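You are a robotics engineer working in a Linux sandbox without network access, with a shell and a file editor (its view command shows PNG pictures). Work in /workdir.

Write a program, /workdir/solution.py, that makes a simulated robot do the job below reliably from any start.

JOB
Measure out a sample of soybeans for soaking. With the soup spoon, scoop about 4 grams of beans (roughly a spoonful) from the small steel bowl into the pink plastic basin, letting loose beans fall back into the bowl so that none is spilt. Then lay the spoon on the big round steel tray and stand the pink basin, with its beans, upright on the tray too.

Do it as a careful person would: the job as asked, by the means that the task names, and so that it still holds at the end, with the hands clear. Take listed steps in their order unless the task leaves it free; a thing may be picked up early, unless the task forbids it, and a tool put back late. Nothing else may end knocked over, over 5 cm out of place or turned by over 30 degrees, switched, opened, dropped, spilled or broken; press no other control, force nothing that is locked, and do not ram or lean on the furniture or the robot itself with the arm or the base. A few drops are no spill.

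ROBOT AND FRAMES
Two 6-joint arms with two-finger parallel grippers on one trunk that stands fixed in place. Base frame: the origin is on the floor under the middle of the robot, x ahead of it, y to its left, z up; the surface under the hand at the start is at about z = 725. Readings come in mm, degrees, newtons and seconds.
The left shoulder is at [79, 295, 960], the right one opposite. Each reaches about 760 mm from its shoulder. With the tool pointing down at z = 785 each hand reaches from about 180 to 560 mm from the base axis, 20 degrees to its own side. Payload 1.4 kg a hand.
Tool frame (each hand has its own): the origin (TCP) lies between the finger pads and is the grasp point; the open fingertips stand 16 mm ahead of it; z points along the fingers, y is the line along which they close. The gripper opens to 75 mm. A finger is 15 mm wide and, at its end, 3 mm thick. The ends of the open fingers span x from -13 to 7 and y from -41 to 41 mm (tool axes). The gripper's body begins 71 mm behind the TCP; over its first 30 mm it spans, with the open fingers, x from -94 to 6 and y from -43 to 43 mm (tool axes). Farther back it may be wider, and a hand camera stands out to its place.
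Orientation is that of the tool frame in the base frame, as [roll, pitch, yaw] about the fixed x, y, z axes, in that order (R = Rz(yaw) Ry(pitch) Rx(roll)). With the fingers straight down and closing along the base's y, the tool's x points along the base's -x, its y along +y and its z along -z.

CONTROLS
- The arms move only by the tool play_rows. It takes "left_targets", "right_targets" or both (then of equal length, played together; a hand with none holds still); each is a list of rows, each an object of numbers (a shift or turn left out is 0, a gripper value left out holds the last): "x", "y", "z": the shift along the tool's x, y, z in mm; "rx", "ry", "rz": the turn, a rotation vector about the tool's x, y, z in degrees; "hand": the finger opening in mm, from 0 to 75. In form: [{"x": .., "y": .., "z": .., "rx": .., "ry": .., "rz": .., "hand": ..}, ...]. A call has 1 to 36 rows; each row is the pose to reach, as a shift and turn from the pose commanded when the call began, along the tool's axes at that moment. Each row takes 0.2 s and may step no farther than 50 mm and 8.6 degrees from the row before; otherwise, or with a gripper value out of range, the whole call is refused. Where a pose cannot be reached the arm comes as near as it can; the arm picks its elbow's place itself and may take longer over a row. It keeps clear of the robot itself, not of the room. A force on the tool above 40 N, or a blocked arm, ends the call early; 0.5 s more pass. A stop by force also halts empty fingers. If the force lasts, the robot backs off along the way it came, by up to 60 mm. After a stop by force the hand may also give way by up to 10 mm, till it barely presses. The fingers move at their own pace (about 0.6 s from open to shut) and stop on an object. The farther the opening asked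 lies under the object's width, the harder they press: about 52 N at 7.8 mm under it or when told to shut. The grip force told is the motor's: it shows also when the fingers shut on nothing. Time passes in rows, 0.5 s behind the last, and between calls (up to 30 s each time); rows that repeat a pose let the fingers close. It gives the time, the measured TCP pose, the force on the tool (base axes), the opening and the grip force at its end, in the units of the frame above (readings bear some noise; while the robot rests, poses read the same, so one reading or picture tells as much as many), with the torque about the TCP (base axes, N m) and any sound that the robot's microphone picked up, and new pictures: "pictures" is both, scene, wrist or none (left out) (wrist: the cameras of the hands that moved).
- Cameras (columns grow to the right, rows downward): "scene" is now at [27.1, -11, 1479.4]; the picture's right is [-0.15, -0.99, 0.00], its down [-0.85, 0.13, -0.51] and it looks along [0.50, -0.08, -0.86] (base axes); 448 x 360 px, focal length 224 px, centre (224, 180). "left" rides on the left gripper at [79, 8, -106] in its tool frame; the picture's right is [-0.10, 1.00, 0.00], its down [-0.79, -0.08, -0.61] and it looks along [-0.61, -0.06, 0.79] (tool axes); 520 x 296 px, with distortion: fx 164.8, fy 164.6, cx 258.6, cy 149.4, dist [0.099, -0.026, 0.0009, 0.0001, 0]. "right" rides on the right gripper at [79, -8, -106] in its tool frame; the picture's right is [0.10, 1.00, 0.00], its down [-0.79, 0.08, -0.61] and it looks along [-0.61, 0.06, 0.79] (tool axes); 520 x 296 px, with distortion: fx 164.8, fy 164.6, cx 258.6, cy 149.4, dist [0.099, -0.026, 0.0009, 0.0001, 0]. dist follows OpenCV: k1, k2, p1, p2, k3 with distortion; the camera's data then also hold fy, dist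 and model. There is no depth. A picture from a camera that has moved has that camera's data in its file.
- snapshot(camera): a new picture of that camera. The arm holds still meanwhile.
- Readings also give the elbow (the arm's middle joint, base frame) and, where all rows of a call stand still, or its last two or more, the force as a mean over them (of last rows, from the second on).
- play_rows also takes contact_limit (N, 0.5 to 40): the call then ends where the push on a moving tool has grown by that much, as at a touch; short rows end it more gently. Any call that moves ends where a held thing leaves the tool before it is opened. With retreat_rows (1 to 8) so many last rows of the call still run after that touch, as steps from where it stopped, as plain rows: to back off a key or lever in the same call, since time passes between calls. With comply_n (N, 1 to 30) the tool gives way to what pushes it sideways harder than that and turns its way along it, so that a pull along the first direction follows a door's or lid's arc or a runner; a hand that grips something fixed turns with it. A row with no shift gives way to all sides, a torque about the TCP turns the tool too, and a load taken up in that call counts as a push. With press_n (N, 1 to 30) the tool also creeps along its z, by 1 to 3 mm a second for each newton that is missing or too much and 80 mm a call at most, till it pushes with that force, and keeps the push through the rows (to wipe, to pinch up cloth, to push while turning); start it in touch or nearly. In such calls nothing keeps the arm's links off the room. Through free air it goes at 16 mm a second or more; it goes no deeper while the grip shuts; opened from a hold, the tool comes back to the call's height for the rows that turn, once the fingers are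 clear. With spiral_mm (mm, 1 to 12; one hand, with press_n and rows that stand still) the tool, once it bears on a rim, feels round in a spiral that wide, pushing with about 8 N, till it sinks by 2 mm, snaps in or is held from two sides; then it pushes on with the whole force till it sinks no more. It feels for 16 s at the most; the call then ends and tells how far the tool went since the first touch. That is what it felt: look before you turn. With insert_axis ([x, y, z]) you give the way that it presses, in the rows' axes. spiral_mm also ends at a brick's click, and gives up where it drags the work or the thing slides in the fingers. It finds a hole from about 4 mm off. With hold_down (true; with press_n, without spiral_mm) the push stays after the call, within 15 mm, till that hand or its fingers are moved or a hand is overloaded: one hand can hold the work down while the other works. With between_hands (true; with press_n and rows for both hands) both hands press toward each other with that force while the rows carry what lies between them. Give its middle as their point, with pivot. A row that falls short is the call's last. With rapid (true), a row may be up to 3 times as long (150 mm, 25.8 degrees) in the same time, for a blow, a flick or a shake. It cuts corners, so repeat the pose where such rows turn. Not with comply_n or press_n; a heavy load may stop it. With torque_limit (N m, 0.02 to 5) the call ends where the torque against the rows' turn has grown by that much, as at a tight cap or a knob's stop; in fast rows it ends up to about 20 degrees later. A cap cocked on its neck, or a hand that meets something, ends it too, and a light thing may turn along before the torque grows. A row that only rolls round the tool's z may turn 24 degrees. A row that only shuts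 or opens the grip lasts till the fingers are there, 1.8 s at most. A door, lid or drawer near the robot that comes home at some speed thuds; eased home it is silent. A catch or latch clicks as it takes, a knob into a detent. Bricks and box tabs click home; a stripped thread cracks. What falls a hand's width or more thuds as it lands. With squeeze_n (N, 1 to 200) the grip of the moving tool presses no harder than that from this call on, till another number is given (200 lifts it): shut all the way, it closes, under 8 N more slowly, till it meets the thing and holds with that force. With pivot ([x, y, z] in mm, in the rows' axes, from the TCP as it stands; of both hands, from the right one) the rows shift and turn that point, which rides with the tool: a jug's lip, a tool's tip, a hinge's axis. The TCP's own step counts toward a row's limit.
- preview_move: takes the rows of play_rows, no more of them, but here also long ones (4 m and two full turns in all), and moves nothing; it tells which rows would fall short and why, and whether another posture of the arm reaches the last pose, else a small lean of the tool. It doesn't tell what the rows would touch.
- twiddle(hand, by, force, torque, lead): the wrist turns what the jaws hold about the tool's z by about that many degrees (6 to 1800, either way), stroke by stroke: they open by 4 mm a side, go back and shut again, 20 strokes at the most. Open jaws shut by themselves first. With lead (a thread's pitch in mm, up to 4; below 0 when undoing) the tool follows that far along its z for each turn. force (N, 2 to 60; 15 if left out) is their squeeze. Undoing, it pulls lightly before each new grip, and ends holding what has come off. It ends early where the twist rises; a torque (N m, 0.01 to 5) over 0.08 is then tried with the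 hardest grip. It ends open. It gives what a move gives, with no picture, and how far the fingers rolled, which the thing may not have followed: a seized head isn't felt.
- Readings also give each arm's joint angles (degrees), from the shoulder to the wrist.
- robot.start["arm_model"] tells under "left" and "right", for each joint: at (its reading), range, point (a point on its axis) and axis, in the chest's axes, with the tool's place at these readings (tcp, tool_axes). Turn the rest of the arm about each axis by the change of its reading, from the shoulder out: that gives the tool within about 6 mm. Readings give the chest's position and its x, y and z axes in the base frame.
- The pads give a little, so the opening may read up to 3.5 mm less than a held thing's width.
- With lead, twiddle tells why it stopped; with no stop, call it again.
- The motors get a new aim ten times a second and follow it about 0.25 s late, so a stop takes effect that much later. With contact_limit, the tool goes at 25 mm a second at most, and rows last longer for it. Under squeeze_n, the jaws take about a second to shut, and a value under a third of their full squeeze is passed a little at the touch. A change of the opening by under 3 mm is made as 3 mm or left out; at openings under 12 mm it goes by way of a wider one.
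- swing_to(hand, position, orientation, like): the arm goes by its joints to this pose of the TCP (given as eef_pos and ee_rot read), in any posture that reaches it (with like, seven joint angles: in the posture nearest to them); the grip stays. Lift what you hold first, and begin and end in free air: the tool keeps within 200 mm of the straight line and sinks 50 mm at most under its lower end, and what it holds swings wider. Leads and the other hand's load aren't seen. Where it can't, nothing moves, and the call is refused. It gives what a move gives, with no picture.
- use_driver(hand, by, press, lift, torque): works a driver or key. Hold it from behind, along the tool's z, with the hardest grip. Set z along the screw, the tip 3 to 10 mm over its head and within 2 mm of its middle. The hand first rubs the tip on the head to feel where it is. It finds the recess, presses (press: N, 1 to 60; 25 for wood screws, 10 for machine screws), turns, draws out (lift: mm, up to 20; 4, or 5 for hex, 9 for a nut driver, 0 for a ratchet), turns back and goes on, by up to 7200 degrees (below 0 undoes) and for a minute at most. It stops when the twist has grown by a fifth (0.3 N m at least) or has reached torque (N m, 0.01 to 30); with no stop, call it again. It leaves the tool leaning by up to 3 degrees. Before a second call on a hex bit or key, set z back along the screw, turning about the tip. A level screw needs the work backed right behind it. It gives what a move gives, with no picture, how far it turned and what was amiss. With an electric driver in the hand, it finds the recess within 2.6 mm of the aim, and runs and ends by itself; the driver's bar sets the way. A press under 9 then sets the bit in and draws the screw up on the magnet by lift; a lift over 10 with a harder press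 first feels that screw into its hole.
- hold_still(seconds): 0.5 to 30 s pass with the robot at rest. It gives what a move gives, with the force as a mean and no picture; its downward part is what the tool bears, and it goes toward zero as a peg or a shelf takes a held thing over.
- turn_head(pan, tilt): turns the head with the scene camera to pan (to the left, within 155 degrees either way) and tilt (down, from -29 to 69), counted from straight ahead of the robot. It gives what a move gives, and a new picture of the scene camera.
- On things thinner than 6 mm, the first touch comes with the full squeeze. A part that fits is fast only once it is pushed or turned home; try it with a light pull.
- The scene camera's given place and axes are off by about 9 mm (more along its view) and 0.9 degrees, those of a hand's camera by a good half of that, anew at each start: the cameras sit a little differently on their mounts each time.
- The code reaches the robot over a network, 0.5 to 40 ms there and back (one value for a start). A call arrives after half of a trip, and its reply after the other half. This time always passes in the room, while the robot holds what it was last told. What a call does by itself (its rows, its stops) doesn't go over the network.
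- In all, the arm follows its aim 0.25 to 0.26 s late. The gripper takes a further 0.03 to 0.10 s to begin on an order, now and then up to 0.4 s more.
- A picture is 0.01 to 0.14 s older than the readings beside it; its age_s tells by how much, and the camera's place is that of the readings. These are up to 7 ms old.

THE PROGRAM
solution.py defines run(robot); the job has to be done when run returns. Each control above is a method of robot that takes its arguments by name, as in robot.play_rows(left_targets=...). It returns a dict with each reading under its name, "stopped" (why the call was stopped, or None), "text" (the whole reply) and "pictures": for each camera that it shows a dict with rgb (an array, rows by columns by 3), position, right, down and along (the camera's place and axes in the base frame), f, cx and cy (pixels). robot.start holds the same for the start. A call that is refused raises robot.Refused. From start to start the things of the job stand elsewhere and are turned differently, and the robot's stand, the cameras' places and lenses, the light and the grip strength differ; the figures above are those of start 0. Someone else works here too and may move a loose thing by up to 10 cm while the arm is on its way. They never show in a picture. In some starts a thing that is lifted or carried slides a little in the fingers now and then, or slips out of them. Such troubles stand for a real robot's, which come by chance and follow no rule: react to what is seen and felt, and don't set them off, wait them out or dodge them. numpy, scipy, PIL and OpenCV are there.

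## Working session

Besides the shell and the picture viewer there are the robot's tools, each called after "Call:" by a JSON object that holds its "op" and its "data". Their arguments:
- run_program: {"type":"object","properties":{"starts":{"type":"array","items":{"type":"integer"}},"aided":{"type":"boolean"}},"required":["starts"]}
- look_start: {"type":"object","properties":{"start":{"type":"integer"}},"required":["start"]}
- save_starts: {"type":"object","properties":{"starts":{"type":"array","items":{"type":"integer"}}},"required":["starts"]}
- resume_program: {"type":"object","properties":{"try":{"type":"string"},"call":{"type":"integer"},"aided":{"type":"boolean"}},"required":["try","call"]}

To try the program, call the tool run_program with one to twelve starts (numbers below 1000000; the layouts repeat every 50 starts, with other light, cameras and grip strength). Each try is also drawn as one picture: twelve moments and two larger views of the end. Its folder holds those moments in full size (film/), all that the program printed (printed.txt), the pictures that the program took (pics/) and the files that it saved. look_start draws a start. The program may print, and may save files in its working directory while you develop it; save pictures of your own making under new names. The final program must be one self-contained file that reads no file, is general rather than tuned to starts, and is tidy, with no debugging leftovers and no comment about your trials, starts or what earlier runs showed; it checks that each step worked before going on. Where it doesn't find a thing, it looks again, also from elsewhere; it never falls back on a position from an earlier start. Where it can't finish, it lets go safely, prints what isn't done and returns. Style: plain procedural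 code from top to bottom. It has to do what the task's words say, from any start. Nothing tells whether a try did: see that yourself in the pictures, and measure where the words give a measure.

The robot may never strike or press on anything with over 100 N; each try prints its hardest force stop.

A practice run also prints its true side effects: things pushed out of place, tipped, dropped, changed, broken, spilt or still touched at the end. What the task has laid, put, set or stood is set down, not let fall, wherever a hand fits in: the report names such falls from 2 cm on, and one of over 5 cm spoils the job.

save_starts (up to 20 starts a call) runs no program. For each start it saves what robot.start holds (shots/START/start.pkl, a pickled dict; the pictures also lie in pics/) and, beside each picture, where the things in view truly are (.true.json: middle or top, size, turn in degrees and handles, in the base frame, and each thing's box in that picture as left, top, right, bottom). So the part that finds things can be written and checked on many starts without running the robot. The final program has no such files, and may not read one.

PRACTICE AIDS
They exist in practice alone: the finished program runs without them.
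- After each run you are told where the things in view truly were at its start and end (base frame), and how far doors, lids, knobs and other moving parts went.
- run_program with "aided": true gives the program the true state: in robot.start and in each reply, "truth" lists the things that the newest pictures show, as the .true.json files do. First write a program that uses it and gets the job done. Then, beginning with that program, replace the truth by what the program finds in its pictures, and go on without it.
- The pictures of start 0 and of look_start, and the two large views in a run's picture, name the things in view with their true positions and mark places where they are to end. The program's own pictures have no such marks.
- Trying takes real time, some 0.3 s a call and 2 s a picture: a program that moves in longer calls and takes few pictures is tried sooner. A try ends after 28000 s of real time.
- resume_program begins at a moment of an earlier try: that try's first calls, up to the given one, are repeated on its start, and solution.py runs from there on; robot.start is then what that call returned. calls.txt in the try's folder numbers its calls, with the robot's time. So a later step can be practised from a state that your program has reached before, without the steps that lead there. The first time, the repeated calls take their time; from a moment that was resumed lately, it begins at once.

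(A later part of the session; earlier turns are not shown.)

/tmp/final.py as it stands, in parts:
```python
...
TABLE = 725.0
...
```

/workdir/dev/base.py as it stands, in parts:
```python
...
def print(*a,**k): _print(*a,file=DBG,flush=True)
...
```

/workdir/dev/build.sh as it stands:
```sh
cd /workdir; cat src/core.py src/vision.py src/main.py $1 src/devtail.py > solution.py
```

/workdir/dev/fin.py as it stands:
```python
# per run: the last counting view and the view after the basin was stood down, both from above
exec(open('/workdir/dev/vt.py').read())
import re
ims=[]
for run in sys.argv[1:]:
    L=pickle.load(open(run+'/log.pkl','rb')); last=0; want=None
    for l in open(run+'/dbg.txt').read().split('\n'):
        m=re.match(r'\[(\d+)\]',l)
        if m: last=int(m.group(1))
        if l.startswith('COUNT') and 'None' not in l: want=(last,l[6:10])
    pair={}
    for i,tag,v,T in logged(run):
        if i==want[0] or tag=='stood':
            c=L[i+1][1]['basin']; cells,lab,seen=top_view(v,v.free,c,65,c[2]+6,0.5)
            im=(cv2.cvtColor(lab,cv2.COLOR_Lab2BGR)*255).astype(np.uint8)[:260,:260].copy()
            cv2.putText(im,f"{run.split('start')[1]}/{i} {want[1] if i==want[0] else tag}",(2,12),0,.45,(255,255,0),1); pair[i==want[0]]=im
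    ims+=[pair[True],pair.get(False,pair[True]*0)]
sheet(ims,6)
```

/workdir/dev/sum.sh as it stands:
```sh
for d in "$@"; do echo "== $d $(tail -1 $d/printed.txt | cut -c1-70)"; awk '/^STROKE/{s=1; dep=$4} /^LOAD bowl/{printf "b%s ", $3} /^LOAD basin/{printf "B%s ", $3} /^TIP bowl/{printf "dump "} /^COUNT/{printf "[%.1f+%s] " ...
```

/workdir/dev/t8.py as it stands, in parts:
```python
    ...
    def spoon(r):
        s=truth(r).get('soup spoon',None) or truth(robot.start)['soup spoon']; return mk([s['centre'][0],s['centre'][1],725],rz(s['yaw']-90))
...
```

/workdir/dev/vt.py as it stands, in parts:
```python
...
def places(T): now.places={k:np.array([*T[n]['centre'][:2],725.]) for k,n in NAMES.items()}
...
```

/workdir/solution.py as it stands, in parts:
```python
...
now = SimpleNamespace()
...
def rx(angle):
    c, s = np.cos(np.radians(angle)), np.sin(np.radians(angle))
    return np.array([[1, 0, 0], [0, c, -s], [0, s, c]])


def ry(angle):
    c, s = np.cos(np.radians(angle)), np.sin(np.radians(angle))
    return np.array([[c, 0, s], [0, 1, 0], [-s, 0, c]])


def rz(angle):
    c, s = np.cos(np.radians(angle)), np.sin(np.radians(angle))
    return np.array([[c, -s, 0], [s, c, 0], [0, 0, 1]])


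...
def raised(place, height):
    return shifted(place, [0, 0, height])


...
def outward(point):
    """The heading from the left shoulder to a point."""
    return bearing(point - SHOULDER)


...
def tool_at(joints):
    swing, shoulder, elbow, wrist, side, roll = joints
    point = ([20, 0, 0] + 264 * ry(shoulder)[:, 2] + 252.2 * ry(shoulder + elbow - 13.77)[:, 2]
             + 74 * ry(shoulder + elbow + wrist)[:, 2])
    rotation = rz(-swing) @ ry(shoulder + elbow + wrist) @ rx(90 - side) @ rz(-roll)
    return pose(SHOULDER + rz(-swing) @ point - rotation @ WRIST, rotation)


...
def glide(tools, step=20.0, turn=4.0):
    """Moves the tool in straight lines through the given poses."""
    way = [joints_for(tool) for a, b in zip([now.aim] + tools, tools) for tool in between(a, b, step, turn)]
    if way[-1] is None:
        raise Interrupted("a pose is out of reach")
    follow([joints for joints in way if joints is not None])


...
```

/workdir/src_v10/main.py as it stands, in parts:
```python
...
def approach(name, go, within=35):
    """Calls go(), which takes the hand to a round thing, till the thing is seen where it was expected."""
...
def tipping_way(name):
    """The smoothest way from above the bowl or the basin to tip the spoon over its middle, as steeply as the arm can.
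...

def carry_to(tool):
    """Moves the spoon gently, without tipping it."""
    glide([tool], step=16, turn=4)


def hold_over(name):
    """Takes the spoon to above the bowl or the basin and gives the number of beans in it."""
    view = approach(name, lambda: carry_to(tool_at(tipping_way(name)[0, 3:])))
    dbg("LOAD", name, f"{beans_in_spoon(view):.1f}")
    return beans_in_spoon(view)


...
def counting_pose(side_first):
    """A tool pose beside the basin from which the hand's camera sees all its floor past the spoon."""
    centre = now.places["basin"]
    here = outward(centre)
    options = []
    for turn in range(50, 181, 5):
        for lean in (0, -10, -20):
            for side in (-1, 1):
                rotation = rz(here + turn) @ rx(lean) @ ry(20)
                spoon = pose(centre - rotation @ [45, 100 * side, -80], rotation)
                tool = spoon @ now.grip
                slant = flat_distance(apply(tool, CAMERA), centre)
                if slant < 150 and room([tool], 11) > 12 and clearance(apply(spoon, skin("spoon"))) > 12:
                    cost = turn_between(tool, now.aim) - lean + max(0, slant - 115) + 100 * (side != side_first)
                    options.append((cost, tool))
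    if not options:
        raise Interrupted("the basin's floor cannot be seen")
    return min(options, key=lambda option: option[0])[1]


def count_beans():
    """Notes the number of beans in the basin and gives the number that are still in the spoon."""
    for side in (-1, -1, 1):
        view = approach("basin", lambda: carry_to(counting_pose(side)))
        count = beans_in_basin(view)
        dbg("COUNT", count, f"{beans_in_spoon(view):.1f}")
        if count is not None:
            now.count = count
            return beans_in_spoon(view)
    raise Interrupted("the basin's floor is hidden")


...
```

View /workdir/dev/m0.png

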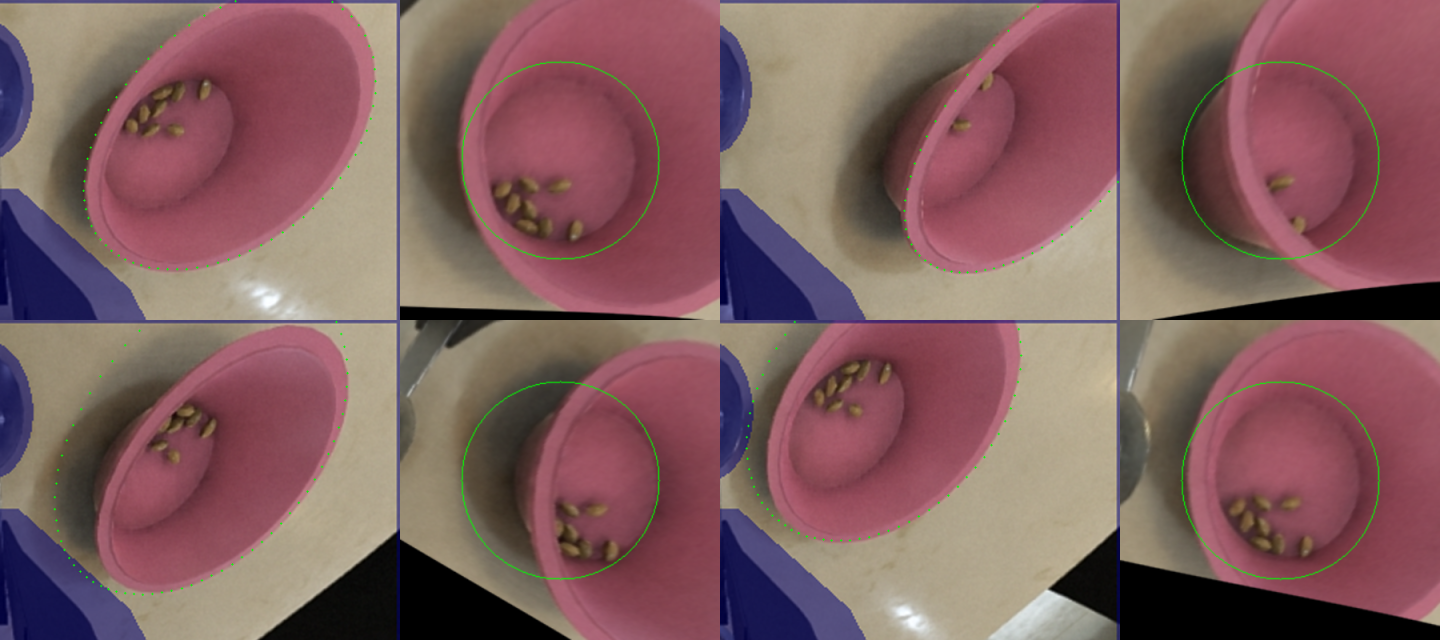

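```bash
cd /workdir; cat dev/t50.py; awk '/^\[61\]/,/^\[71\]/' runs/063_start3029/dbg.txt | cut -c1-200; awk '/^\[85\]/,/^\[91\]/' runs/063_start3029/dbg.txt | cut -c1-200; python3 -W ignore dev/t50.py runs/063_start3029 61 71;  python3 -W ignore dev/t50.py runs/063_start3029 85 91
```

```text
import pickle,sys,numpy as np
from scipy.spatial.transform import Rotation as R
L=pickle.load(open(sys.argv[1]+'/log.pkl','rb')); last=None
for i,(tag,_,r) in enumerate(L):
    if not int(sys.argv[2])<=i<=int(sys.argv[3]): continue
    for t in r.get('truth',[]):
        if t['name']=='soup spoon' and (t['centre'],t['yaw'],t['tilt'])!=last: last=(t['centre'],t['yaw'],t['tilt']); print(i,tag,last,t['foot_top_z'],r.get('left_eef_pos'),r.get('left_grip_width'),r.get('left_gripper_force'))
[61] play_rows at bowl t=86.5 p=[622.4, 142.2, 819.6] F=[-3.8, 1.5, 1.0] w=11.0
   want [624.3 141.2 817.1] off [-1.9  1.   2.5]
[62] snapshot at basin t=None p=None F=None w=None
   grip [ 0.3 -0.  -0.2] [ 0.  -1.2  0.1] 0.74 0.84
   round basin [669.3 183.9 699. ] 0.25 0.82 0.55
LOAD basin 6.0
WAY basin [[20, 60, -10], [30, 85, -20], [40, 90, -20], [50, 100, -20], [60, 115, -20], [70, 130, -10], [80, 135, 0], [90, 125, 0], [100, 120, 0], [110, 115, 0]]
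[63] play_rows tip t=93.8 p=[662.3, 220.9, 841.5] F=[-3.2, -1.6, 1.0] w=11.0
   want [658.9 219.6 839.8] off [3.4 1.3 1.7]
[64] play_rows tip t=99.4 p=[626.5, 148.2, 811.7] F=[-9.2, 3.6, -0.8] w=11.0
   want [628.2 148.3 818.3] off [-1.7 -0.1 -6.6]
TIP basin
[65] play_rows tip t=101.2 p=[564.8, 218.6, 806.5] F=[-7.0, 2.5, -0.9] w=11.0
   want [569.  218.2 815.8] off [-4.2  0.4 -9.3]
[66] snapshot at basin t=None p=None F=None w=None
   grip [-0.6  0.1 -0.2] [ 0.  -0.   0.1] 0.74 0.84
   round basin [628.6 235.4 728.7] 0.42 0.81 0.49
[67] play_rows at basin t=103.0 p=[528.7, 271.5, 842.7] F=[6.5, -1.2, -0.6] w=11.0
   want [529.2 271.4 845.5] off [-0.5  0.1 -2.8]
[68] snapshot at basin t=None p=None F=None w=None
   grip [ 0.4 -0.3  0. ] [-0.   0.7  0.4] 0.74 0.84
   round basin [593.8 243.4 707.5] 0.36 0.81 0.50
[69] play_rows at basin t=104.3 p=[492.9, 277.6, 823.2] F=[6.1, -0.5, -0.7] w=11.0
   want [493.6 278.4 824.4] off [-0.7 -0.8 -1.2]
[70] snapshot at basin t=None p=None F=None w=None
   grip [-0.5  0.6  0.7] [ 0.  -0.1 -0.6] 0.69 0.84
   round basin [599.4 235.8 694.9] 0.33 0.83 0.75
   beans 2.1 2
COUNT 2 3.9
WAY basin [[20, 60, 0], [30, 80, -10], [40, 85, -10], [50, 95, -10], [60, 100, -10], [70, 105, -10], [80, 110, -10], [90, 115, -10], [100, 115, -10], [110, 115, -10]]
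STROKE 70 -10 -2.2447248
[71] play_rows at basin t=107.8 p=[477.7, -13.5, 825.6] F=[0.3, 0.5, 2.0] w=11.0
[85] play_rows at bowl t=136.2 p=[579.4, 186.0, 814.8] F=[-5.3, 1.1, 0.5] w=11.0
   want [581.3 185.3 814.6] off [-1.9  0.7  0.2]
[86] snapshot at basin t=None p=None F=None w=None
   grip [0.9 1.6 0.8] [-0.   1.1 -0.9] 0.79 0.84
   round basin [605.3 245.7 708.7] 0.32 0.81 0.51
LOAD basin 5.4
WAY basin [[20, 85, -10], [30, 90, -10], [40, 95, -10], [50, 105, -10], [60, 115, -10], [70, 125, -10], [80, 140, 0], [90, 140, 0], [100, 140, 0], [110, 140, 0], [120, 135, -10]]
[87] play_rows tip t=143.1 p=[561.4, 276.2, 839.2] F=[1.4, 0.0, 1.4] w=11.0
   want [563.1 277.2 845.3] off [-1.7 -1.  -6.1]
[88] play_rows tip t=148.0 p=[587.8, 193.3, 824.6] F=[-7.4, 3.9, -0.2] w=11.0
   want [589.5 193.3 828.3] off [-1.7  0.  -3.7]
TIP basin
[89] play_rows tip t=149.9 p=[499.5, 234.6, 820.8] F=[4.4, -1.6, -1.9] w=11.0
   want [501.8 233.2 825.4] off [-2.3  1.4 -4.6]
[90] snapshot at basin t=None p=None F=None w=None
   grip [-1.7 -1.  -0.8] [ 0.  -1.   0.7] 0.71 0.84
   round basin [592.1 249.3 700.4] 0.31 0.81 0.55
   beans 7.4 7
COUNT 7 0.0
FINAL 7
TRAYSPOT [53.6 45.   4.  12.9] 13.0
[91] play_rows at basin t=154.2 p=[486.6, -187.8, 829.1] F=[3.6, -4.8, 1.0] w=11.0
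61 at bowl ([630.0, 146.0, 819.0], 140.0, 26) [788.0, 849.0] [622.4, 142.2, 819.6] 11.0 49.9
63 tip ([651.0, 202.0, 834.0], -160.0, 110) [767.0, 901.0] [662.3, 220.9, 841.5] 11.0 49.3
64 tip ([627.0, 157.0, 804.0], 141.0, 26) [772.0, 836.0] [626.5, 148.2, 811.7] 11.0 49.8
65 tip ([549.0, 233.0, 779.0], 146.0, 20) [749.0, 809.0] [564.8, 218.6, 806.5] 11.0 49.3
67 at basin ([536.0, 280.0, 834.0], 145.0, 19) [806.0, 863.0] [528.7, 271.5, 842.7] 11.0 49.6
69 at basin ([501.0, 289.0, 816.0], 145.0, 19) [787.0, 844.0] [492.9, 277.6, 823.2] 11.0 50.2
71 at basin ([486.0, -18.0, 818.0], 130.0, 24) [791.0, 845.0] [477.7, -13.5, 825.6] 11.0 50.1
85 at bowl ([581.0, 194.0, 805.0], 170.0, 26) [771.0, 839.0] [579.4, 186.0, 814.8] 11.0 49.5
87 tip ([557.0, 261.0, 850.0], -138.0, 120) [786.0, 914.0] [561.4, 276.2, 839.2] 11.0 49.7
88 tip ([587.0, 205.0, 814.0], 172.0, 26) [781.0, 847.0] [587.8, 193.3, 824.6] 11.0 50.2
89 tip ([500.0, 244.0, 807.0], 171.0, 20) [778.0, 837.0] [499.5, 234.6, 820.8] 11.0 50.2
91 at basin ([492.0, -198.0, 830.0], 102.0, 27) [812.0, 849.0] [486.6, -187.8, 829.1] 11.0 49.9
```

```bash
cd /workdir; cat > dev/t82.py <<'E'
# all moves of the basin / bowl / tray while the spoon is held
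import pickle,numpy as np,sys
np.set_printoptions(precision=0,suppress=True,linewidth=200)
n=0
for run in sys.argv[1:]:
    try: L=pickle.load(open(run+'/log.pkl','rb'))
    except Exception: continue
    if not any('truth' in r for _,_,r in L): continue
    n+=1; last={}
    for i,(t,p,r) in enumerate(L):
        T={x['name']:np.array(x['centre']) for x in r.get('truth',[])}
        for name in ('plastic basin','steel bowl'):
            if name in T:
                if name in last and np.linalg.norm(T[name]-last[name])>3 and not(name=='plastic basin' and t in('carry','stand','pinch','basin lifted','recover','near basin')):
                    nxt=L[i+1][0] if i+1<len(L) else ''
                    print(run[5:],i,t,'>',nxt,name,last[name],T[name]-last[name], 'zest',round(p.get(name.split()[1],[0,0,0])[2]))
                last[name]=T[name]
print(n)
E
python3 dev/t82.py runs/03[5-9]_* runs/04*_* runs/05[0-3]_* runs/059_* runs/06[03]_*
```

```text
035_start339 118 drop > recover plastic basin [461. 315. 751.] [ 5. 91.  0.] zest 723
035_start340 210 drop > recover plastic basin [582. 271. 751.] [9. 3. 0.] zest 720
035_start341 253 grasp > grasp steel bowl [420.  50. 755.] [-13.  -3.   0.] zest 722
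035_start341 262 grasp > grasp steel bowl [408.  47. 755.] [5. 0. 1.] zest 722
035_start341 263 grasp > grasp steel bowl [413.  47. 756.] [-7. -4. -1.] zest 722
035_start341 275 grasp > grasp steel bowl [406.  43. 755.] [-5. -7.  0.] zest 722
035_start341 276 grasp > lifted steel bowl [401.  36. 755.] [-12.  -4.   0.] zest 722
035_start341 292 grasp > grasp steel bowl [389.  32. 755.] [-3.  3.  3.] zest 722
035_start341 293 grasp > grasp steel bowl [386.  35. 758.] [ 8. -3. -3.] zest 722
035_start341 304 grasp > grasp steel bowl [392.  32. 755.] [ 3. -2.  0.] zest 722
035_start345 135 drop > recover plastic basin [561. 248. 751.] [6. 3. 0.] zest 723
035_start349 39 drop > recover plastic basin [549. 225. 751.] [ 58. -58.   0.] zest 708
036_start341 160 slide > slide steel bowl [420.  50. 755.] [-22.  -8.   0.] zest 732
036_start345 112 near > near plastic basin [561. 248. 751.] [-6. -3. 25.] zest 732
036_start345 114 near > hover plastic basin [555. 245. 776.] [ 30.   8. -25.] zest 732
038_start509 133 scoop > scoop steel bowl [498.  50. 755.] [6. 6. 0.] zest 707
038_start509 140 scoop > scoop steel bowl [504.  56. 755.] [5. 5. 0.] zest 708
038_start509 147 scoop > scoop steel bowl [509.  61. 755.] [5. 5. 0.] zest 708
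038_start509 154 scoop > scoop steel bowl [514.  66. 755.] [2. 4. 0.] zest 708
038_start509 161 scoop > scoop steel bowl [516.  70. 755.] [ 8. 11.  0.] zest 709
038_start509 168 scoop > scoop steel bowl [524.  81. 755.] [5. 8. 0.] zest 709
038_start509 175 scoop > scoop steel bowl [529.  89. 755.] [2. 5. 0.] zest 707
038_start509 182 scoop > scoop steel bowl [531.  94. 755.] [3. 4. 0.] zest 707
038_start509 189 scoop > scoop steel bowl [534.  98. 755.] [3. 7. 0.] zest 707
038_start509 196 scoop > scoop steel bowl [537. 105. 755.] [1. 3. 0.] zest 707
038_start509 203 scoop > scoop steel bowl [538. 108. 755.] [3. 3. 0.] zest 706
039_start503 164 scoop > scoop steel bowl [500.  58. 755.] [4. 3. 0.] zest 717
039_start503 171 scoop > scoop steel bowl [504.  61. 755.] [5. 5. 0.] zest 718
039_start509 186 tip > at basin plastic basin [674. 188. 751.] [-55.  52.   0.] zest 714
042_start529 56 tip > at basin plastic basin [672. 177. 751.] [-55.  59.   0.] zest 702
043_start579 62 tip > at basin plastic basin [672. 177. 751.] [-4.  3.  0.] zest 704
043_start579 111 tip > tip plastic basin [666. 179. 751.] [-12.   5.   0.] zest 699
044_start629 81 tip > at basin plastic basin [672. 177. 751.] [-34.  45.   0.] zest 701
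044_start646 100 scoop > scoop steel bowl [428.  36. 755.] [-3.  1.  0.] zest 710
044_start646 334 at basin > at bowl steel bowl [421.  34. 755.] [4. 0. 0.] zest 700
048_start701 92 drop > recover plastic basin [480. 274. 751.] [ 6. -4.  0.] zest 712
048_start727 18 drop > recover plastic basin [548. 281. 751.] [9. 0. 0.] zest 715
063_start3029 65 tip > at basin plastic basin [672. 177. 751.] [-66.  63.   0.] zest 699
063_start3029 89 tip > at basin plastic basin [606. 240. 751.] [-11.   6.   0.] zest 709
150
```

```bash
cd /workdir; cat > dev/t83.py <<'E'
import pickle,numpy as np,sys,re
np.set_printoptions(precision=0,suppress=True,linewidth=200)
rows={k:[] for k in('over bowl','over basin','back basin','count','back bowl')}
for run in sys.argv[1:]:
    try: L=pickle.load(open(run+'/log.pkl','rb')); txt=open(run+'/dbg.txt').read().split('\n')
    except Exception: continue
    if not any('truth' in r for _,_,r in L): continue
    last=0; want={}
    for l in txt:
        m=re.match(r'\[(\d+)\]',l)
        if m: last=int(m.group(1))
        m=re.match(r'\s+want \[(.*?)\]',l)
        if m: want[last]=np.array(m.group(1).split(),float)
        k=None
        if l.startswith('LOAD'): k,i='over '+l.split()[1],last-1
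        if l.startswith('TIP'): k,i='back '+l.split()[1],last
        if l.startswith('COUNT'): k,i='count',last-1
        if k and i in want:
            T={x['name']:x for x in L[i][2].get('truth',[])}
            if 'soup spoon' in T:
                name='bowl' if 'bowl' in k else 'basin'; c=L[i][1][name]
                rows[k].append((T['soup spoon']['foot_top_z'][0]-(786 if name=='bowl' else 776),c[2]-725,np.hypot(c[0]-60,c[1]-300),want[i][2],int(run.split('start')[1])))
for k,v in rows.items():
    v=np.array(v); print(k,len(v),'clear pct',np.percentile(v[:,0],[0,1,5,25,50,75,95]),'zest',np.percentile(v[:,1],[0,5,25,50,75,95,100]))
    w=v[:,0]-np.minimum(v[:,1],0); print('    if based on max(z,TABLE):',np.percentile(w,[0,1,5,25,50,75,95]))
    w=v[:,0]-np.minimum(v[:,1]+12,0); print('    if based on max(z,TABLE-12):',np.percentile(w,[0,1,5,25,50,75,95]))
    print('    worst',v[np.argsort(v[:,0])[:10]].round().astype(int).tolist())
E
python3 dev/t83.py runs/039_* runs/04[0-6]_* runs/059_* runs/06[03]_*
```

```text
over bowl 610 clear pct [-12.  -2.   7.  15.  18.  19.  23.] zest [-21. -13.  -6.  -0.   2.   5.  10.]
    if based on max(z,TABLE): [-12.  -2.   8.  17.  20.  24.  31.]
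    if based on max(z,TABLE-12): [-12.  -2.   8.  15.  18.  19.  23.]
    worst [[-12, 0, 446, 854, 646], [-5, -15, 421, 838, 646], [-4, 3, 444, 861, 646], [-3, 2, 446, 866, 646], [-3, 1, 447, 861, 646], [-3, 3, 445, 864, 646], [-2, 1, 448, 867, 646], [-2, 1, 445, 864, 646], [-1, 1, 447, 864, 646], [1, 3, 444, 865, 646]]
over basin 245 clear pct [-5.  3.  9. 15. 21. 26. 30.] zest [-33. -17.  -7.  -1.   5.  13.  22.]
    if based on max(z,TABLE): [ 1. 13. 16. 21. 25. 28. 34.]
    if based on max(z,TABLE-12): [ 1.  6. 11. 16. 22. 26. 30.]
    worst [[-5, -30, 543, 815, 3029], [1, 15, 641, 863, 646], [3, -33, 556, 810, 529], [4, -15, 417, 831, 528], [4, -13, 420, 830, 2028], [5, -9, 524, 836, 586], [6, -16, 419, 830, 2028], [7, -11, 524, 833, 936], [7, -32, 616, 816, 629], [8, -12, 490, 832, 517]]
back basin 245 clear pct [-4.  6. 12. 16. 18. 19. 21.] zest [-26. -15.  -5.  -1.   1.   7.  20.]
    if based on max(z,TABLE): [ 8. 12. 14. 18. 20. 24. 30.]
    if based on max(z,TABLE-12): [ 8. 10. 13. 16. 18. 20. 22.]
    worst [[-4, -26, 620, 818, 3029], [5, -23, 624, 819, 529], [5, -16, 548, 828, 3029], [7, -26, 599, 822, 579], [8, -1, 527, 844, 586], [8, 8, 628, 849, 646], [10, -10, 629, 832, 509], [11, -8, 565, 840, 509], [11, -1, 527, 844, 586], [12, -24, 624, 822, 629]]
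count 370 clear pct [-14.  -5.   3.  12.  15.  17. 102.] zest [-26. -15.  -5.  -1.   1.  11.  29.]
    if based on max(z,TABLE): [-14.   4.   9.  14.  18.  21. 102.]
    if based on max(z,TABLE-12): [-14.  -1.   4.  12.  15.  17. 102.]
    worst [[-14, 0, 659, 822, 515], [-12, 0, 668, 822, 615], [-6, -21, 617, 823, 579], [-5, -12, 498, 827, 527], [-5, -20, 444, 824, 548], [-4, -15, 358, 826, 825], [-3, -21, 623, 821, 579], [-3, -15, 432, 827, 520], [-2, -15, 358, 826, 825], [-1, -11, 496, 829, 927]]
back bowl 97 clear pct [-9. -4.  1.  9. 16. 18. 20.] zest [-13. -11.  -5.   0.   2.   4.   5.]
    if based on max(z,TABLE): [-9. -4.  1.  9. 17. 22. 29.]
    if based on max(z,TABLE-12): [-9. -4.  1.  9. 16. 18. 20.]
    worst [[-9, 0, 446, 854, 646], [-4, 3, 445, 864, 646], [-3, 1, 447, 861, 646], [0, 1, 446, 864, 646], [1, 1, 447, 864, 646], [1, 2, 446, 866, 646], [1, 2, 447, 860, 646], [1, 1, 445, 864, 646], [2, 1, 444, 859, 646], [2, 1, 448, 867, 646]]
```

```bash
cd /workdir; python3 - <<'E'
s=open('src/main.py').read()
old='''    centre = now.places["basin"]
    here = outward(centre)
    options = []
    for turn in range(50, 181, 5):
        for lean in (0, -10, -20):
            for side in (-1, 1):
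                rotation = rz(here + turn) @ rx(lean) @ ry(20)
'''
new='''    centre = np.array([*now.places["basin"][:2], max(now.places["basin"][2], TABLE)])
    options = []
    for turn in range(50, 181, 5):
        for lean in (0, -10, -20):
            for side in (-1, 1):
                rotation = rz(outward(centre) + turn) @ rx(lean) @ ry(20)
'''
assert old in s; s=s.replace(old,new)
old='''def count_beans():
    """Notes the number of beans in the basin and gives the number that are still in the spoon."""
    for side in (-1, -1, 1):
        view = approach("basin", lambda: carry_to(counting_pose(side)))
'''
new='''def hop_to(tool):
    """Moves the spoon up, across and down again, since a sagging arm would catch it on the basin's rim."""
    top = max(now.aim[2, 3], tool[2, 3]) + 20
    glide([raised(place, top - place[2, 3]) for place in (now.aim, tool)] + [tool], step=16)


def count_beans():
    """Notes the number of beans in the basin and gives the number that are still in the spoon."""
    for side in (-1, -1, 1):
        view = approach("basin", lambda: hop_to(counting_pose(side)))
'''
assert old in s; s=s.replace(old,new)
old='''def carry_to(tool):
    """Moves the spoon gently, without tipping it."""
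    glide([tool], step=16, turn=4)


def hold_over(name):
    """Takes the spoon to above the bowl or the basin and gives the number of beans in it."""
    view = approach(name, lambda: carry_to(tool_at(tipping_way(name)[0, 3:])))
'''
new='''def hold_over(name):
    """Takes the spoon gently to above the bowl or the basin and gives the number of beans in it."""
    view = approach(name, lambda: glide([tool_at(tipping_way(name)[0, 3:])], step=16))
'''
assert old in s; s=s.replace(old,new)
assert 'carry_to' not in s
open('src/main.py','w').write(s)
E
sh dev/build.sh; python3 -c "import ast;ast.parse(open('solution.py').read())"
```

```text
(no output)
```

Call:
{"op": "run_program", "data": {"starts": [3029,529,629,579,509,615,4029,4009,4015,4007,4022,4046], "aided": true}}

```text
start 3029: the program ran to its end; ended at 290 s after 158 calls; force stops 0; side effects: none; picture: runs/064_start3029/film.png
truly, at the start (base frame, mm): soup spoon middle [315.0, 158.0, 731.0], turned 72.0 degrees; steel bowl middle [520.0, 0.0, 755.0], turned 90.0 degrees; plastic basin middle [672.0, 177.0, 751.0], turned -100.0 degrees; round tray middle [460.0, -228.0, 735.0], turned 90.0 degrees
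truly, at the end (base frame, mm): soup spoon middle [473.0, -177.0, 735.0], turned 99.0 degrees; steel bowl middle [520.0, 0.0, 755.0], turned 90.0 degrees; plastic basin middle [401.0, -264.0, 755.0], turned -124.0 degrees; round tray middle [459.0, -227.0, 735.0], turned 90.0 degrees; tea cup middle [501.0, -669.0, 781.0], turned 90.0 degrees
Done: the basin holds about 3.8 g and stands on the tray with the spoon.

start 529: the program ran to its end; ended at 262 s after 151 calls; force stops 0; side effects: none; picture: runs/064_start529/film.png
truly, at the start (base frame, mm): soup spoon middle [315.0, 158.0, 731.0], turned 72.0 degrees; steel bowl middle [520.0, 0.0, 755.0], turned 90.0 degrees; plastic basin middle [672.0, 177.0, 751.0], turned -100.0 degrees; round tray middle [460.0, -228.0, 735.0], turned 90.0 degrees
truly, at the end (base frame, mm): soup spoon middle [487.0, -164.0, 735.0], turned 93.0 degrees; steel bowl middle [520.0, 0.0, 755.0], turned 90.0 degrees; plastic basin middle [428.0, -242.0, 755.0], turned -138.0 degrees; round tray middle [459.0, -227.0, 735.0], turned 90.0 degrees; tea cup middle [502.0, -669.0, 781.0], turned 90.0 degrees
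Done: the basin holds about 3.8 g and stands on the tray with the spoon.

start 629: the program ran to its end; ended at 267 s after 150 calls; force stops 0; side effects: none; picture: runs/064_start629/film.png
truly, at the start (base frame, mm): soup spoon middle [315.0, 158.0, 731.0], turned 72.0 degrees; steel bowl middle [520.0, 0.0, 755.0], turned 90.0 degrees; plastic basin middle [672.0, 177.0, 751.0], turned -100.0 degrees; round tray middle [460.0, -228.0, 735.0], turned 90.0 degrees
truly, at the end (base frame, mm): soup spoon middle [482.0, -166.0, 735.0], turned 108.0 degrees; steel bowl middle [520.0, 0.0, 755.0], turned 90.0 degrees; plastic basin middle [399.0, -255.0, 755.0], turned -138.0 degrees; round tray middle [459.0, -226.0, 735.0], turned 89.0 degrees; tea cup middle [501.0, -669.0, 781.0], turned 90.0 degrees
Done: the basin holds about 3.8 g and stands on the tray with the spoon.

start 579: the program ran to its end; ended at 257 s after 140 calls; force stops 0; side effects: none; picture: runs/064_start579/film.png
truly, at the start (base frame, mm): soup spoon middle [315.0, 158.0, 731.0], turned 72.0 degrees; steel bowl middle [520.0, 0.0, 755.0], turned 90.0 degrees; plastic basin middle [672.0, 177.0, 751.0], turned -100.0 degrees; round tray middle [460.0, -228.0, 735.0], turned 90.0 degrees
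truly, at the end (base frame, mm): soup spoon middle [486.0, -159.0, 735.0], turned 104.0 degrees; steel bowl middle [520.0, 0.0, 755.0], turned 90.0 degrees; plastic basin middle [406.0, -251.0, 755.0], turned -136.0 degrees; round tray middle [459.0, -227.0, 735.0], turned 90.0 degrees; tea cup middle [502.0, -669.0, 781.0], turned 90.0 degrees
Done: the basin holds about 3.8 g and stands on the tray with the spoon.

start 509: the program ran to its end; ended at 225 s after 114 calls; force stops 0; side effects: none; picture: runs/064_start509/film.png
truly, at the start (base frame, mm): soup spoon middle [339.0, 129.0, 731.0], turned -10.0 degrees; steel bowl middle [494.0, 45.0, 755.0], turned -18.0 degrees; plastic basin middle [674.0, 188.0, 751.0], turned 156.0 degrees; round tray middle [460.0, -228.0, 735.0], turned 90.0 degrees
truly, at the end (base frame, mm): soup spoon middle [508.0, -177.0, 735.0], turned 109.0 degrees; steel bowl middle [494.0, 45.0, 755.0], turned -18.0 degrees; plastic basin middle [388.0, -252.0, 755.0], turned 120.0 degrees; round tray middle [459.0, -227.0, 735.0], turned 90.0 degrees; tea cup middle [501.0, -669.0, 781.0], turned 90.0 degrees
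Done: the basin holds about 4.3 g and stands on the tray with the spoon.

start 615: the program ran to its end; ended at 265 s after 145 calls; force stops 0; side effects: none; picture: runs/064_start615/film.png
truly, at the start (base frame, mm): soup spoon middle [350.0, 280.0, 731.0], turned 125.0 degrees; steel bowl middle [520.0, 50.0, 755.0], turned 90.0 degrees; plastic basin middle [693.0, 205.0, 751.0], turned 59.0 degrees; round tray middle [460.0, -178.0, 735.0], turned 90.0 degrees
truly, at the end (base frame, mm): soup spoon middle [500.0, -121.0, 735.0], turned 104.0 degrees; steel bowl middle [520.0, 50.0, 755.0], turned 90.0 degrees; plastic basin middle [446.0, -222.0, 755.0], turned 10.0 degrees; round tray middle [460.0, -178.0, 735.0], turned 90.0 degrees; tea cup middle [502.0, -619.0, 781.0], turned 90.0 degrees; tea cup middle [508.0, -695.0, 781.0], turned 90.0 degrees
Done: the basin holds about 3.8 g and stands on the tray with the spoon.

start 4029: the program ran to its end; ended at 175 s after 104 calls; force stops 0; side effects: none; picture: runs/064_start4029/film.png
truly, at the start (base frame, mm): soup spoon middle [315.0, 158.0, 731.0], turned 72.0 degrees; steel bowl middle [520.0, 0.0, 755.0], turned 90.0 degrees; plastic basin middle [672.0, 177.0, 751.0], turned -100.0 degrees; round tray middle [460.0, -228.0, 735.0], turned 90.0 degrees
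truly, at the end (base frame, mm): soup spoon middle [491.0, -166.0, 735.0], turned 109.0 degrees; steel bowl middle [520.0, 0.0, 755.0], turned 90.0 degrees; plastic basin middle [372.0, -239.0, 755.0], turned -139.0 degrees; round tray middle [460.0, -228.0, 735.0], turned 90.0 degrees; tea cup middle [501.0, -669.0, 781.0], turned 90.0 degrees
Done: the basin holds about 3.8 g and stands on the tray with the spoon.

start 4009: the program ran to its end; ended at 247 s after 120 calls; force stops 0; side effects: none; picture: runs/064_start4009/film.png
truly, at the start (base frame, mm): soup spoon middle [339.0, 129.0, 731.0], turned -10.0 degrees; steel bowl middle [494.0, 45.0, 755.0], turned -18.0 degrees; plastic basin middle [674.0, 188.0, 751.0], turned 156.0 degrees; round tray middle [460.0, -228.0, 735.0], turned 90.0 degrees
truly, at the end (base frame, mm): soup spoon middle [504.0, -181.0, 735.0], turned 107.0 degrees; steel bowl middle [494.0, 45.0, 755.0], turned -18.0 degrees; plastic basin middle [386.0, -247.0, 755.0], turned 122.0 degrees; round tray middle [460.0, -228.0, 735.0], turned 90.0 degrees; tea cup middle [501.0, -669.0, 781.0], turned 90.0 degrees
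Done: the basin holds about 4.3 g and stands on the tray with the spoon.

start 4015: the program ran to its end; ended at 265 s after 150 calls; force stops 0; side effects: none; picture: runs/064_start4015/film.png
truly, at the start (base frame, mm): soup spoon middle [350.0, 280.0, 731.0], turned 125.0 degrees; steel bowl middle [520.0, 50.0, 755.0], turned 90.0 degrees; plastic basin middle [693.0, 205.0, 751.0], turned 59.0 degrees; round tray middle [460.0, -178.0, 735.0], turned 90.0 degrees
truly, at the end (base frame, mm): soup spoon middle [517.0, -138.0, 735.0], turned 104.0 degrees; steel bowl middle [520.0, 50.0, 755.0], turned 90.0 degrees; plastic basin middle [412.0, -240.0, 755.0], turned 2.0 degrees; round tray middle [460.0, -177.0, 735.0], turned 90.0 degrees; tea cup middle [501.0, -619.0, 781.0], turned 90.0 degrees; tea cup middle [508.0, -695.0, 781.0], turned 90.0 degrees
Done: the basin holds about 3.8 g and stands on the tray with the spoon.

start 4007: the program ran to its end; ended at 172 s after 96 calls; force stops 0; side effects: none; picture: runs/064_start4007/film.png
truly, at the start (base frame, mm): soup spoon middle [357.0, 237.0, 731.0], turned -142.0 degrees; steel bowl middle [520.0, 100.0, 755.0], turned 90.0 degrees; plastic basin middle [669.0, 233.0, 751.0], turned 4.0 degrees; round tray middle [460.0, -128.0, 735.0], turned 90.0 degrees
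truly, at the end (base frame, mm): soup spoon middle [489.0, -102.0, 735.0], turned 106.0 degrees; steel bowl middle [520.0, 100.0, 755.0], turned 90.0 degrees; plastic basin middle [429.0, -198.0, 755.0], turned -33.0 degrees; round tray middle [460.0, -127.0, 735.0], turned 90.0 degrees; tea cup middle [502.0, -569.0, 781.0], turned 90.0 degrees; tea cup middle [508.0, -645.0, 781.0], turned 90.0 degrees
Done: the basin holds about 3.8 g and stands on the tray with the spoon.

start 4022: the program ran to its end; ended at 280 s after 134 calls; force stops 0; side effects: none; picture: runs/064_start4022/film.png
truly, at the start (base frame, mm): soup spoon middle [332.0, 349.0, 731.0], turned 32.0 degrees; steel bowl middle [480.0, 156.0, 755.0], turned 104.0 degrees; plastic basin middle [684.0, 234.0, 751.0], turned 171.0 degrees; round tray middle [460.0, -178.0, 735.0], turned 90.0 degrees
truly, at the end (base frame, mm): soup spoon middle [515.0, -135.0, 735.0], turned 105.0 degrees; steel bowl middle [480.0, 156.0, 755.0], turned 104.0 degrees; plastic basin middle [407.0, -231.0, 755.0], turned 128.0 degrees; round tray middle [460.0, -177.0, 735.0], turned 90.0 degrees; tea cup middle [502.0, -619.0, 781.0], turned 90.0 degrees; tea cup middle [508.0, -695.0, 781.0], turned 90.0 degrees
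Done: the basin holds about 3.8 g and stands on the tray with the spoon.

start 4046: the program ran to its end; ended at 270 s after 144 calls; force stops 0; side effects: none; picture: runs/064_start4046/film.png
truly, at the start (base frame, mm): soup spoon middle [346.0, 213.0, 731.0], turned 101.0 degrees; steel bowl middle [428.0, 36.0, 755.0], turned 170.0 degrees; plastic basin middle [673.0, 155.0, 751.0], turned -97.0 degrees; round tray middle [460.0, -228.0, 735.0], turned 90.0 degrees
truly, at the end (base frame, mm): soup spoon middle [472.0, -197.0, 735.0], turned 93.0 degrees; steel bowl middle [428.0, 36.0, 755.0], turned 170.0 degrees; plastic basin middle [414.0, -270.0, 755.0], turned -148.0 degrees; round tray middle [460.0, -227.0, 735.0], turned 90.0 degrees; tea cup middle [502.0, -669.0, 781.0], turned 90.0 degrees
Done: the basin holds about 3.8 g and stands on the tray with the spoon.
```

```bash
cd /workdir; python3 dev/t82.py runs/064_*; python3 dev/t83.py runs/064_* | grep -v "if based"; sh dev/sum.sh runs/064_* | cut -c1-400; python3 -W ignore dev/fin.py runs/064_*
```

```text
064_start3029 65 tip > tip plastic basin [672. 177. 751.] [-17.   8.   0.] zest 687
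064_start4009 34 tip > tip plastic basin [674. 188. 751.] [-13.   6.   0.] zest 697
064_start4029 54 tip > tip plastic basin [672. 177. 751.] [-8. -1.  0.] zest 705
064_start529 74 tip > tip plastic basin [672. 177. 751.] [-8. -1.  0.] zest 702
064_start629 86 tip > tip plastic basin [672. 177. 751.] [-3.  2.  0.] zest 692
12
over bowl 57 clear pct [ 2.  3.  4. 10. 17. 19. 21.] zest [-21. -20. -17.  -7.   2.   8.   9.]
    worst [[2, -18, 545, 835, 3029], [3, -18, 545, 836, 3029], [4, -17, 545, 838, 3029], [4, -15, 543, 840, 3029], [4, -18, 546, 837, 3029], [5, -18, 544, 838, 3029], [5, -18, 544, 837, 3029], [5, -15, 544, 838, 3029], [6, -20, 544, 834, 529], [7, -16, 547, 839, 3029]]
over basin 29 clear pct [ 4.  4.  5. 10. 15. 19. 23.] zest [-33. -32. -21. -13.   7.  14.  14.]
    worst [[4, -27, 601, 818, 3029], [4, -32, 615, 815, 629], [6, -33, 610, 816, 629], [7, -19, 622, 826, 509], [7, -31, 609, 815, 529], [10, -13, 609, 832, 4009], [10, -14, 609, 832, 4009], [10, -17, 622, 829, 509], [11, -12, 609, 834, 4009], [12, -27, 615, 818, 579]]
back basin 29 clear pct [-8. -8. -2. 10. 14. 16. 18.] zest [-38. -31. -23. -12.   7.  11.  13.]
    worst [[-8, -38, 607, 807, 3029], [-7, -28, 610, 816, 4009], [5, -33, 610, 816, 629], [7, -12, 628, 833, 509], [8, -24, 619, 821, 579], [9, -12, 629, 833, 509], [9, -12, 628, 833, 509], [10, 11, 649, 855, 4015], [11, -23, 616, 823, 529], [11, -21, 604, 825, 3029]]
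count 45 clear pct [-22. -18.   4.  16.  23.  28.  33.] zest [-38. -28. -12.   0.   5.  11.  15.]
    worst [[-22, 0, 668, 823, 615], [-12, 0, 665, 823, 4015], [3, -14, 612, 841, 579], [6, 7, 633, 851, 4022], [10, 0, 640, 842, 4046], [12, 11, 649, 854, 4015], [12, 6, 629, 848, 4046], [13, -21, 622, 842, 579], [14, 0, 615, 843, 4022], [15, 10, 648, 854, 615]]
back bowl 5 clear pct [ 4.  4.  4.  4.  5. 15. 17.] zest [-15. -15. -15. -14. -12.  -2.   1.]
    worst [[4, -15, 544, 838, 3029], [4, -15, 543, 840, 3029], [5, -14, 540, 840, 529], [15, -12, 540, 842, 579], [17, 1, 450, 858, 4022]]
== runs/064_start3029 Done: the basin holds about 3.8 g and stands on the tray with the spoo
g relay g [0.0+0.1] |0| b10.9 dump b0.1 |-4| b7.1 B7.1 [6.0+1.0] |-7| b3.5 dump b1.2 |-9| b1.1 |-7| b1.1 |-6| b1.2 |-4| b2.4 B2.5 [7.0+1.1] FINAL 7.0 p p re=8.0 
== runs/064_start4007 Done: the basin holds about 3.8 g and stands on the tray with the spoo
g [0.0+0.0] [0.0+0.0] |0| b6.2 B5.0 [5.0+0.0] |-3| b2.4 B2.1 [7.0+0.0] FINAL 7.0 p p re=7.0 
== runs/064_start4009 Done: the basin holds about 4.3 g and stands on the tray with the spoo
g [0.0+0.0] |0| b1.0 B0.8 [1.0+0.0] |3| b2.3 B1.9 [3.0+0.0] |4| b2.2 B1.9 [5.0+0.0] |5| b3.4 B2.7 [8.0+0.0] FINAL 8.0 p p re=8.0 
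== runs/064_start4015 Done: the basin holds about 3.8 g and stands on the tray with the spoo
g g relay g [0.0+0.0] |0| b5.5 B5.6 [6.0+0.0] |-2| b0.0 |-1| b0.0 |1| b0.0 |2| b0.0 |4| b1.0 B1.0 [7.0+0.0] FINAL 7.0 p p re=7.0 
== runs/064_start4022 Done: the basin holds about 3.8 g and stands on the tray with the spoo
g [0.0+0.0] [0.0+0.0] |0| b3.5 B3.3 [3.0+0.0] |-0| b0.0 |3| b0.0 |6| b1.3 B1.0 [4.0+0.0] |8| b6.2 dump b0.0 |5| b3.1 B2.7 [7.0+0.0] FINAL 7.0 p p re=7.0 
== runs/064_start4029 Done: the basin holds about 3.8 g and stands on the tray with the spoo
g relay g [0.0+0.0] |0| b8.2 B8.1 [7.0+0.0] FINAL 7.0 p p re=7.0 
== runs/064_start4046 Done: the basin holds about 3.8 g and stands on the tray with the spoo
g relay g [0.0+0.0] |0| b8.1 B6.6 [0.0+1.4] [5.0+1.5] |-4| b1.4 |-2| b1.4 |1| b1.3 |3| b3.6 B3.7 [7.0+1.2] FINAL 7.0 p p re=7.0 
== runs/064_start509 Done: the basin holds about 4.3 g and stands on the tray with the spoo
g [0.0+0.0] |0| b3.8 B3.6 [3.0+0.0] |-0| b0.2 |3| b1.3 B1.0 [4.0+0.0] |5| b4.3 B3.8 [8.0+0.0] FINAL 8.0 p p re=8.0 
== runs/064_start529 Done: the basin holds about 3.8 g and stands on the tray with the spoo
g relay g <stopped in row 5 (left hand): the held thing left the tool; > g [0.0+0.0] |0| b6.2 B5.6 [6.0+0.0] |-3| b5.5 dump b0.0 |-7| b1.2 B0.9 [7.0+0.0] FINAL 7.0 p p re=7.0 
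== runs/064_start579 Done: the basin holds about 3.8 g and stands on the tray with the spoo
g relay g [0.0+0.0] |0| b6.7 B5.8 [0.0+0.0] [6.0+0.0] |-3| b0.5 |-2| b7.4 dump b0.6 |-6| b2.0 B1.2 [7.0+0.0] FINAL 7.0 p p re=7.0 
== runs/064_start615 Done: the basin holds about 3.8 g and stands on the tray with the spoo
g relay g [0.0+0.0] |0| b5.0 B4.5 [4.0+0.0] |-2| b1.0 B1.0 [5.0+0.0] |1| b0.0 |3| b0.0 |6| b0.0 |8| b2.3 B2.3 [7.0+0.0] FINAL 7.0 p p re=7.0 
== runs/064_start629 Done: the basin holds about 3.8 g and stands on the tray with the spoo
g g relay g [0.0+0.0] |0| b6.3 B5.5 [5.0+0.0] |-3| b0.0 |-0| b1.3 B1.2 [6.0+0.0] |1| b1.4 B1.1 [7.0+0.0] FINAL 7.0 p p re=7.0 
```

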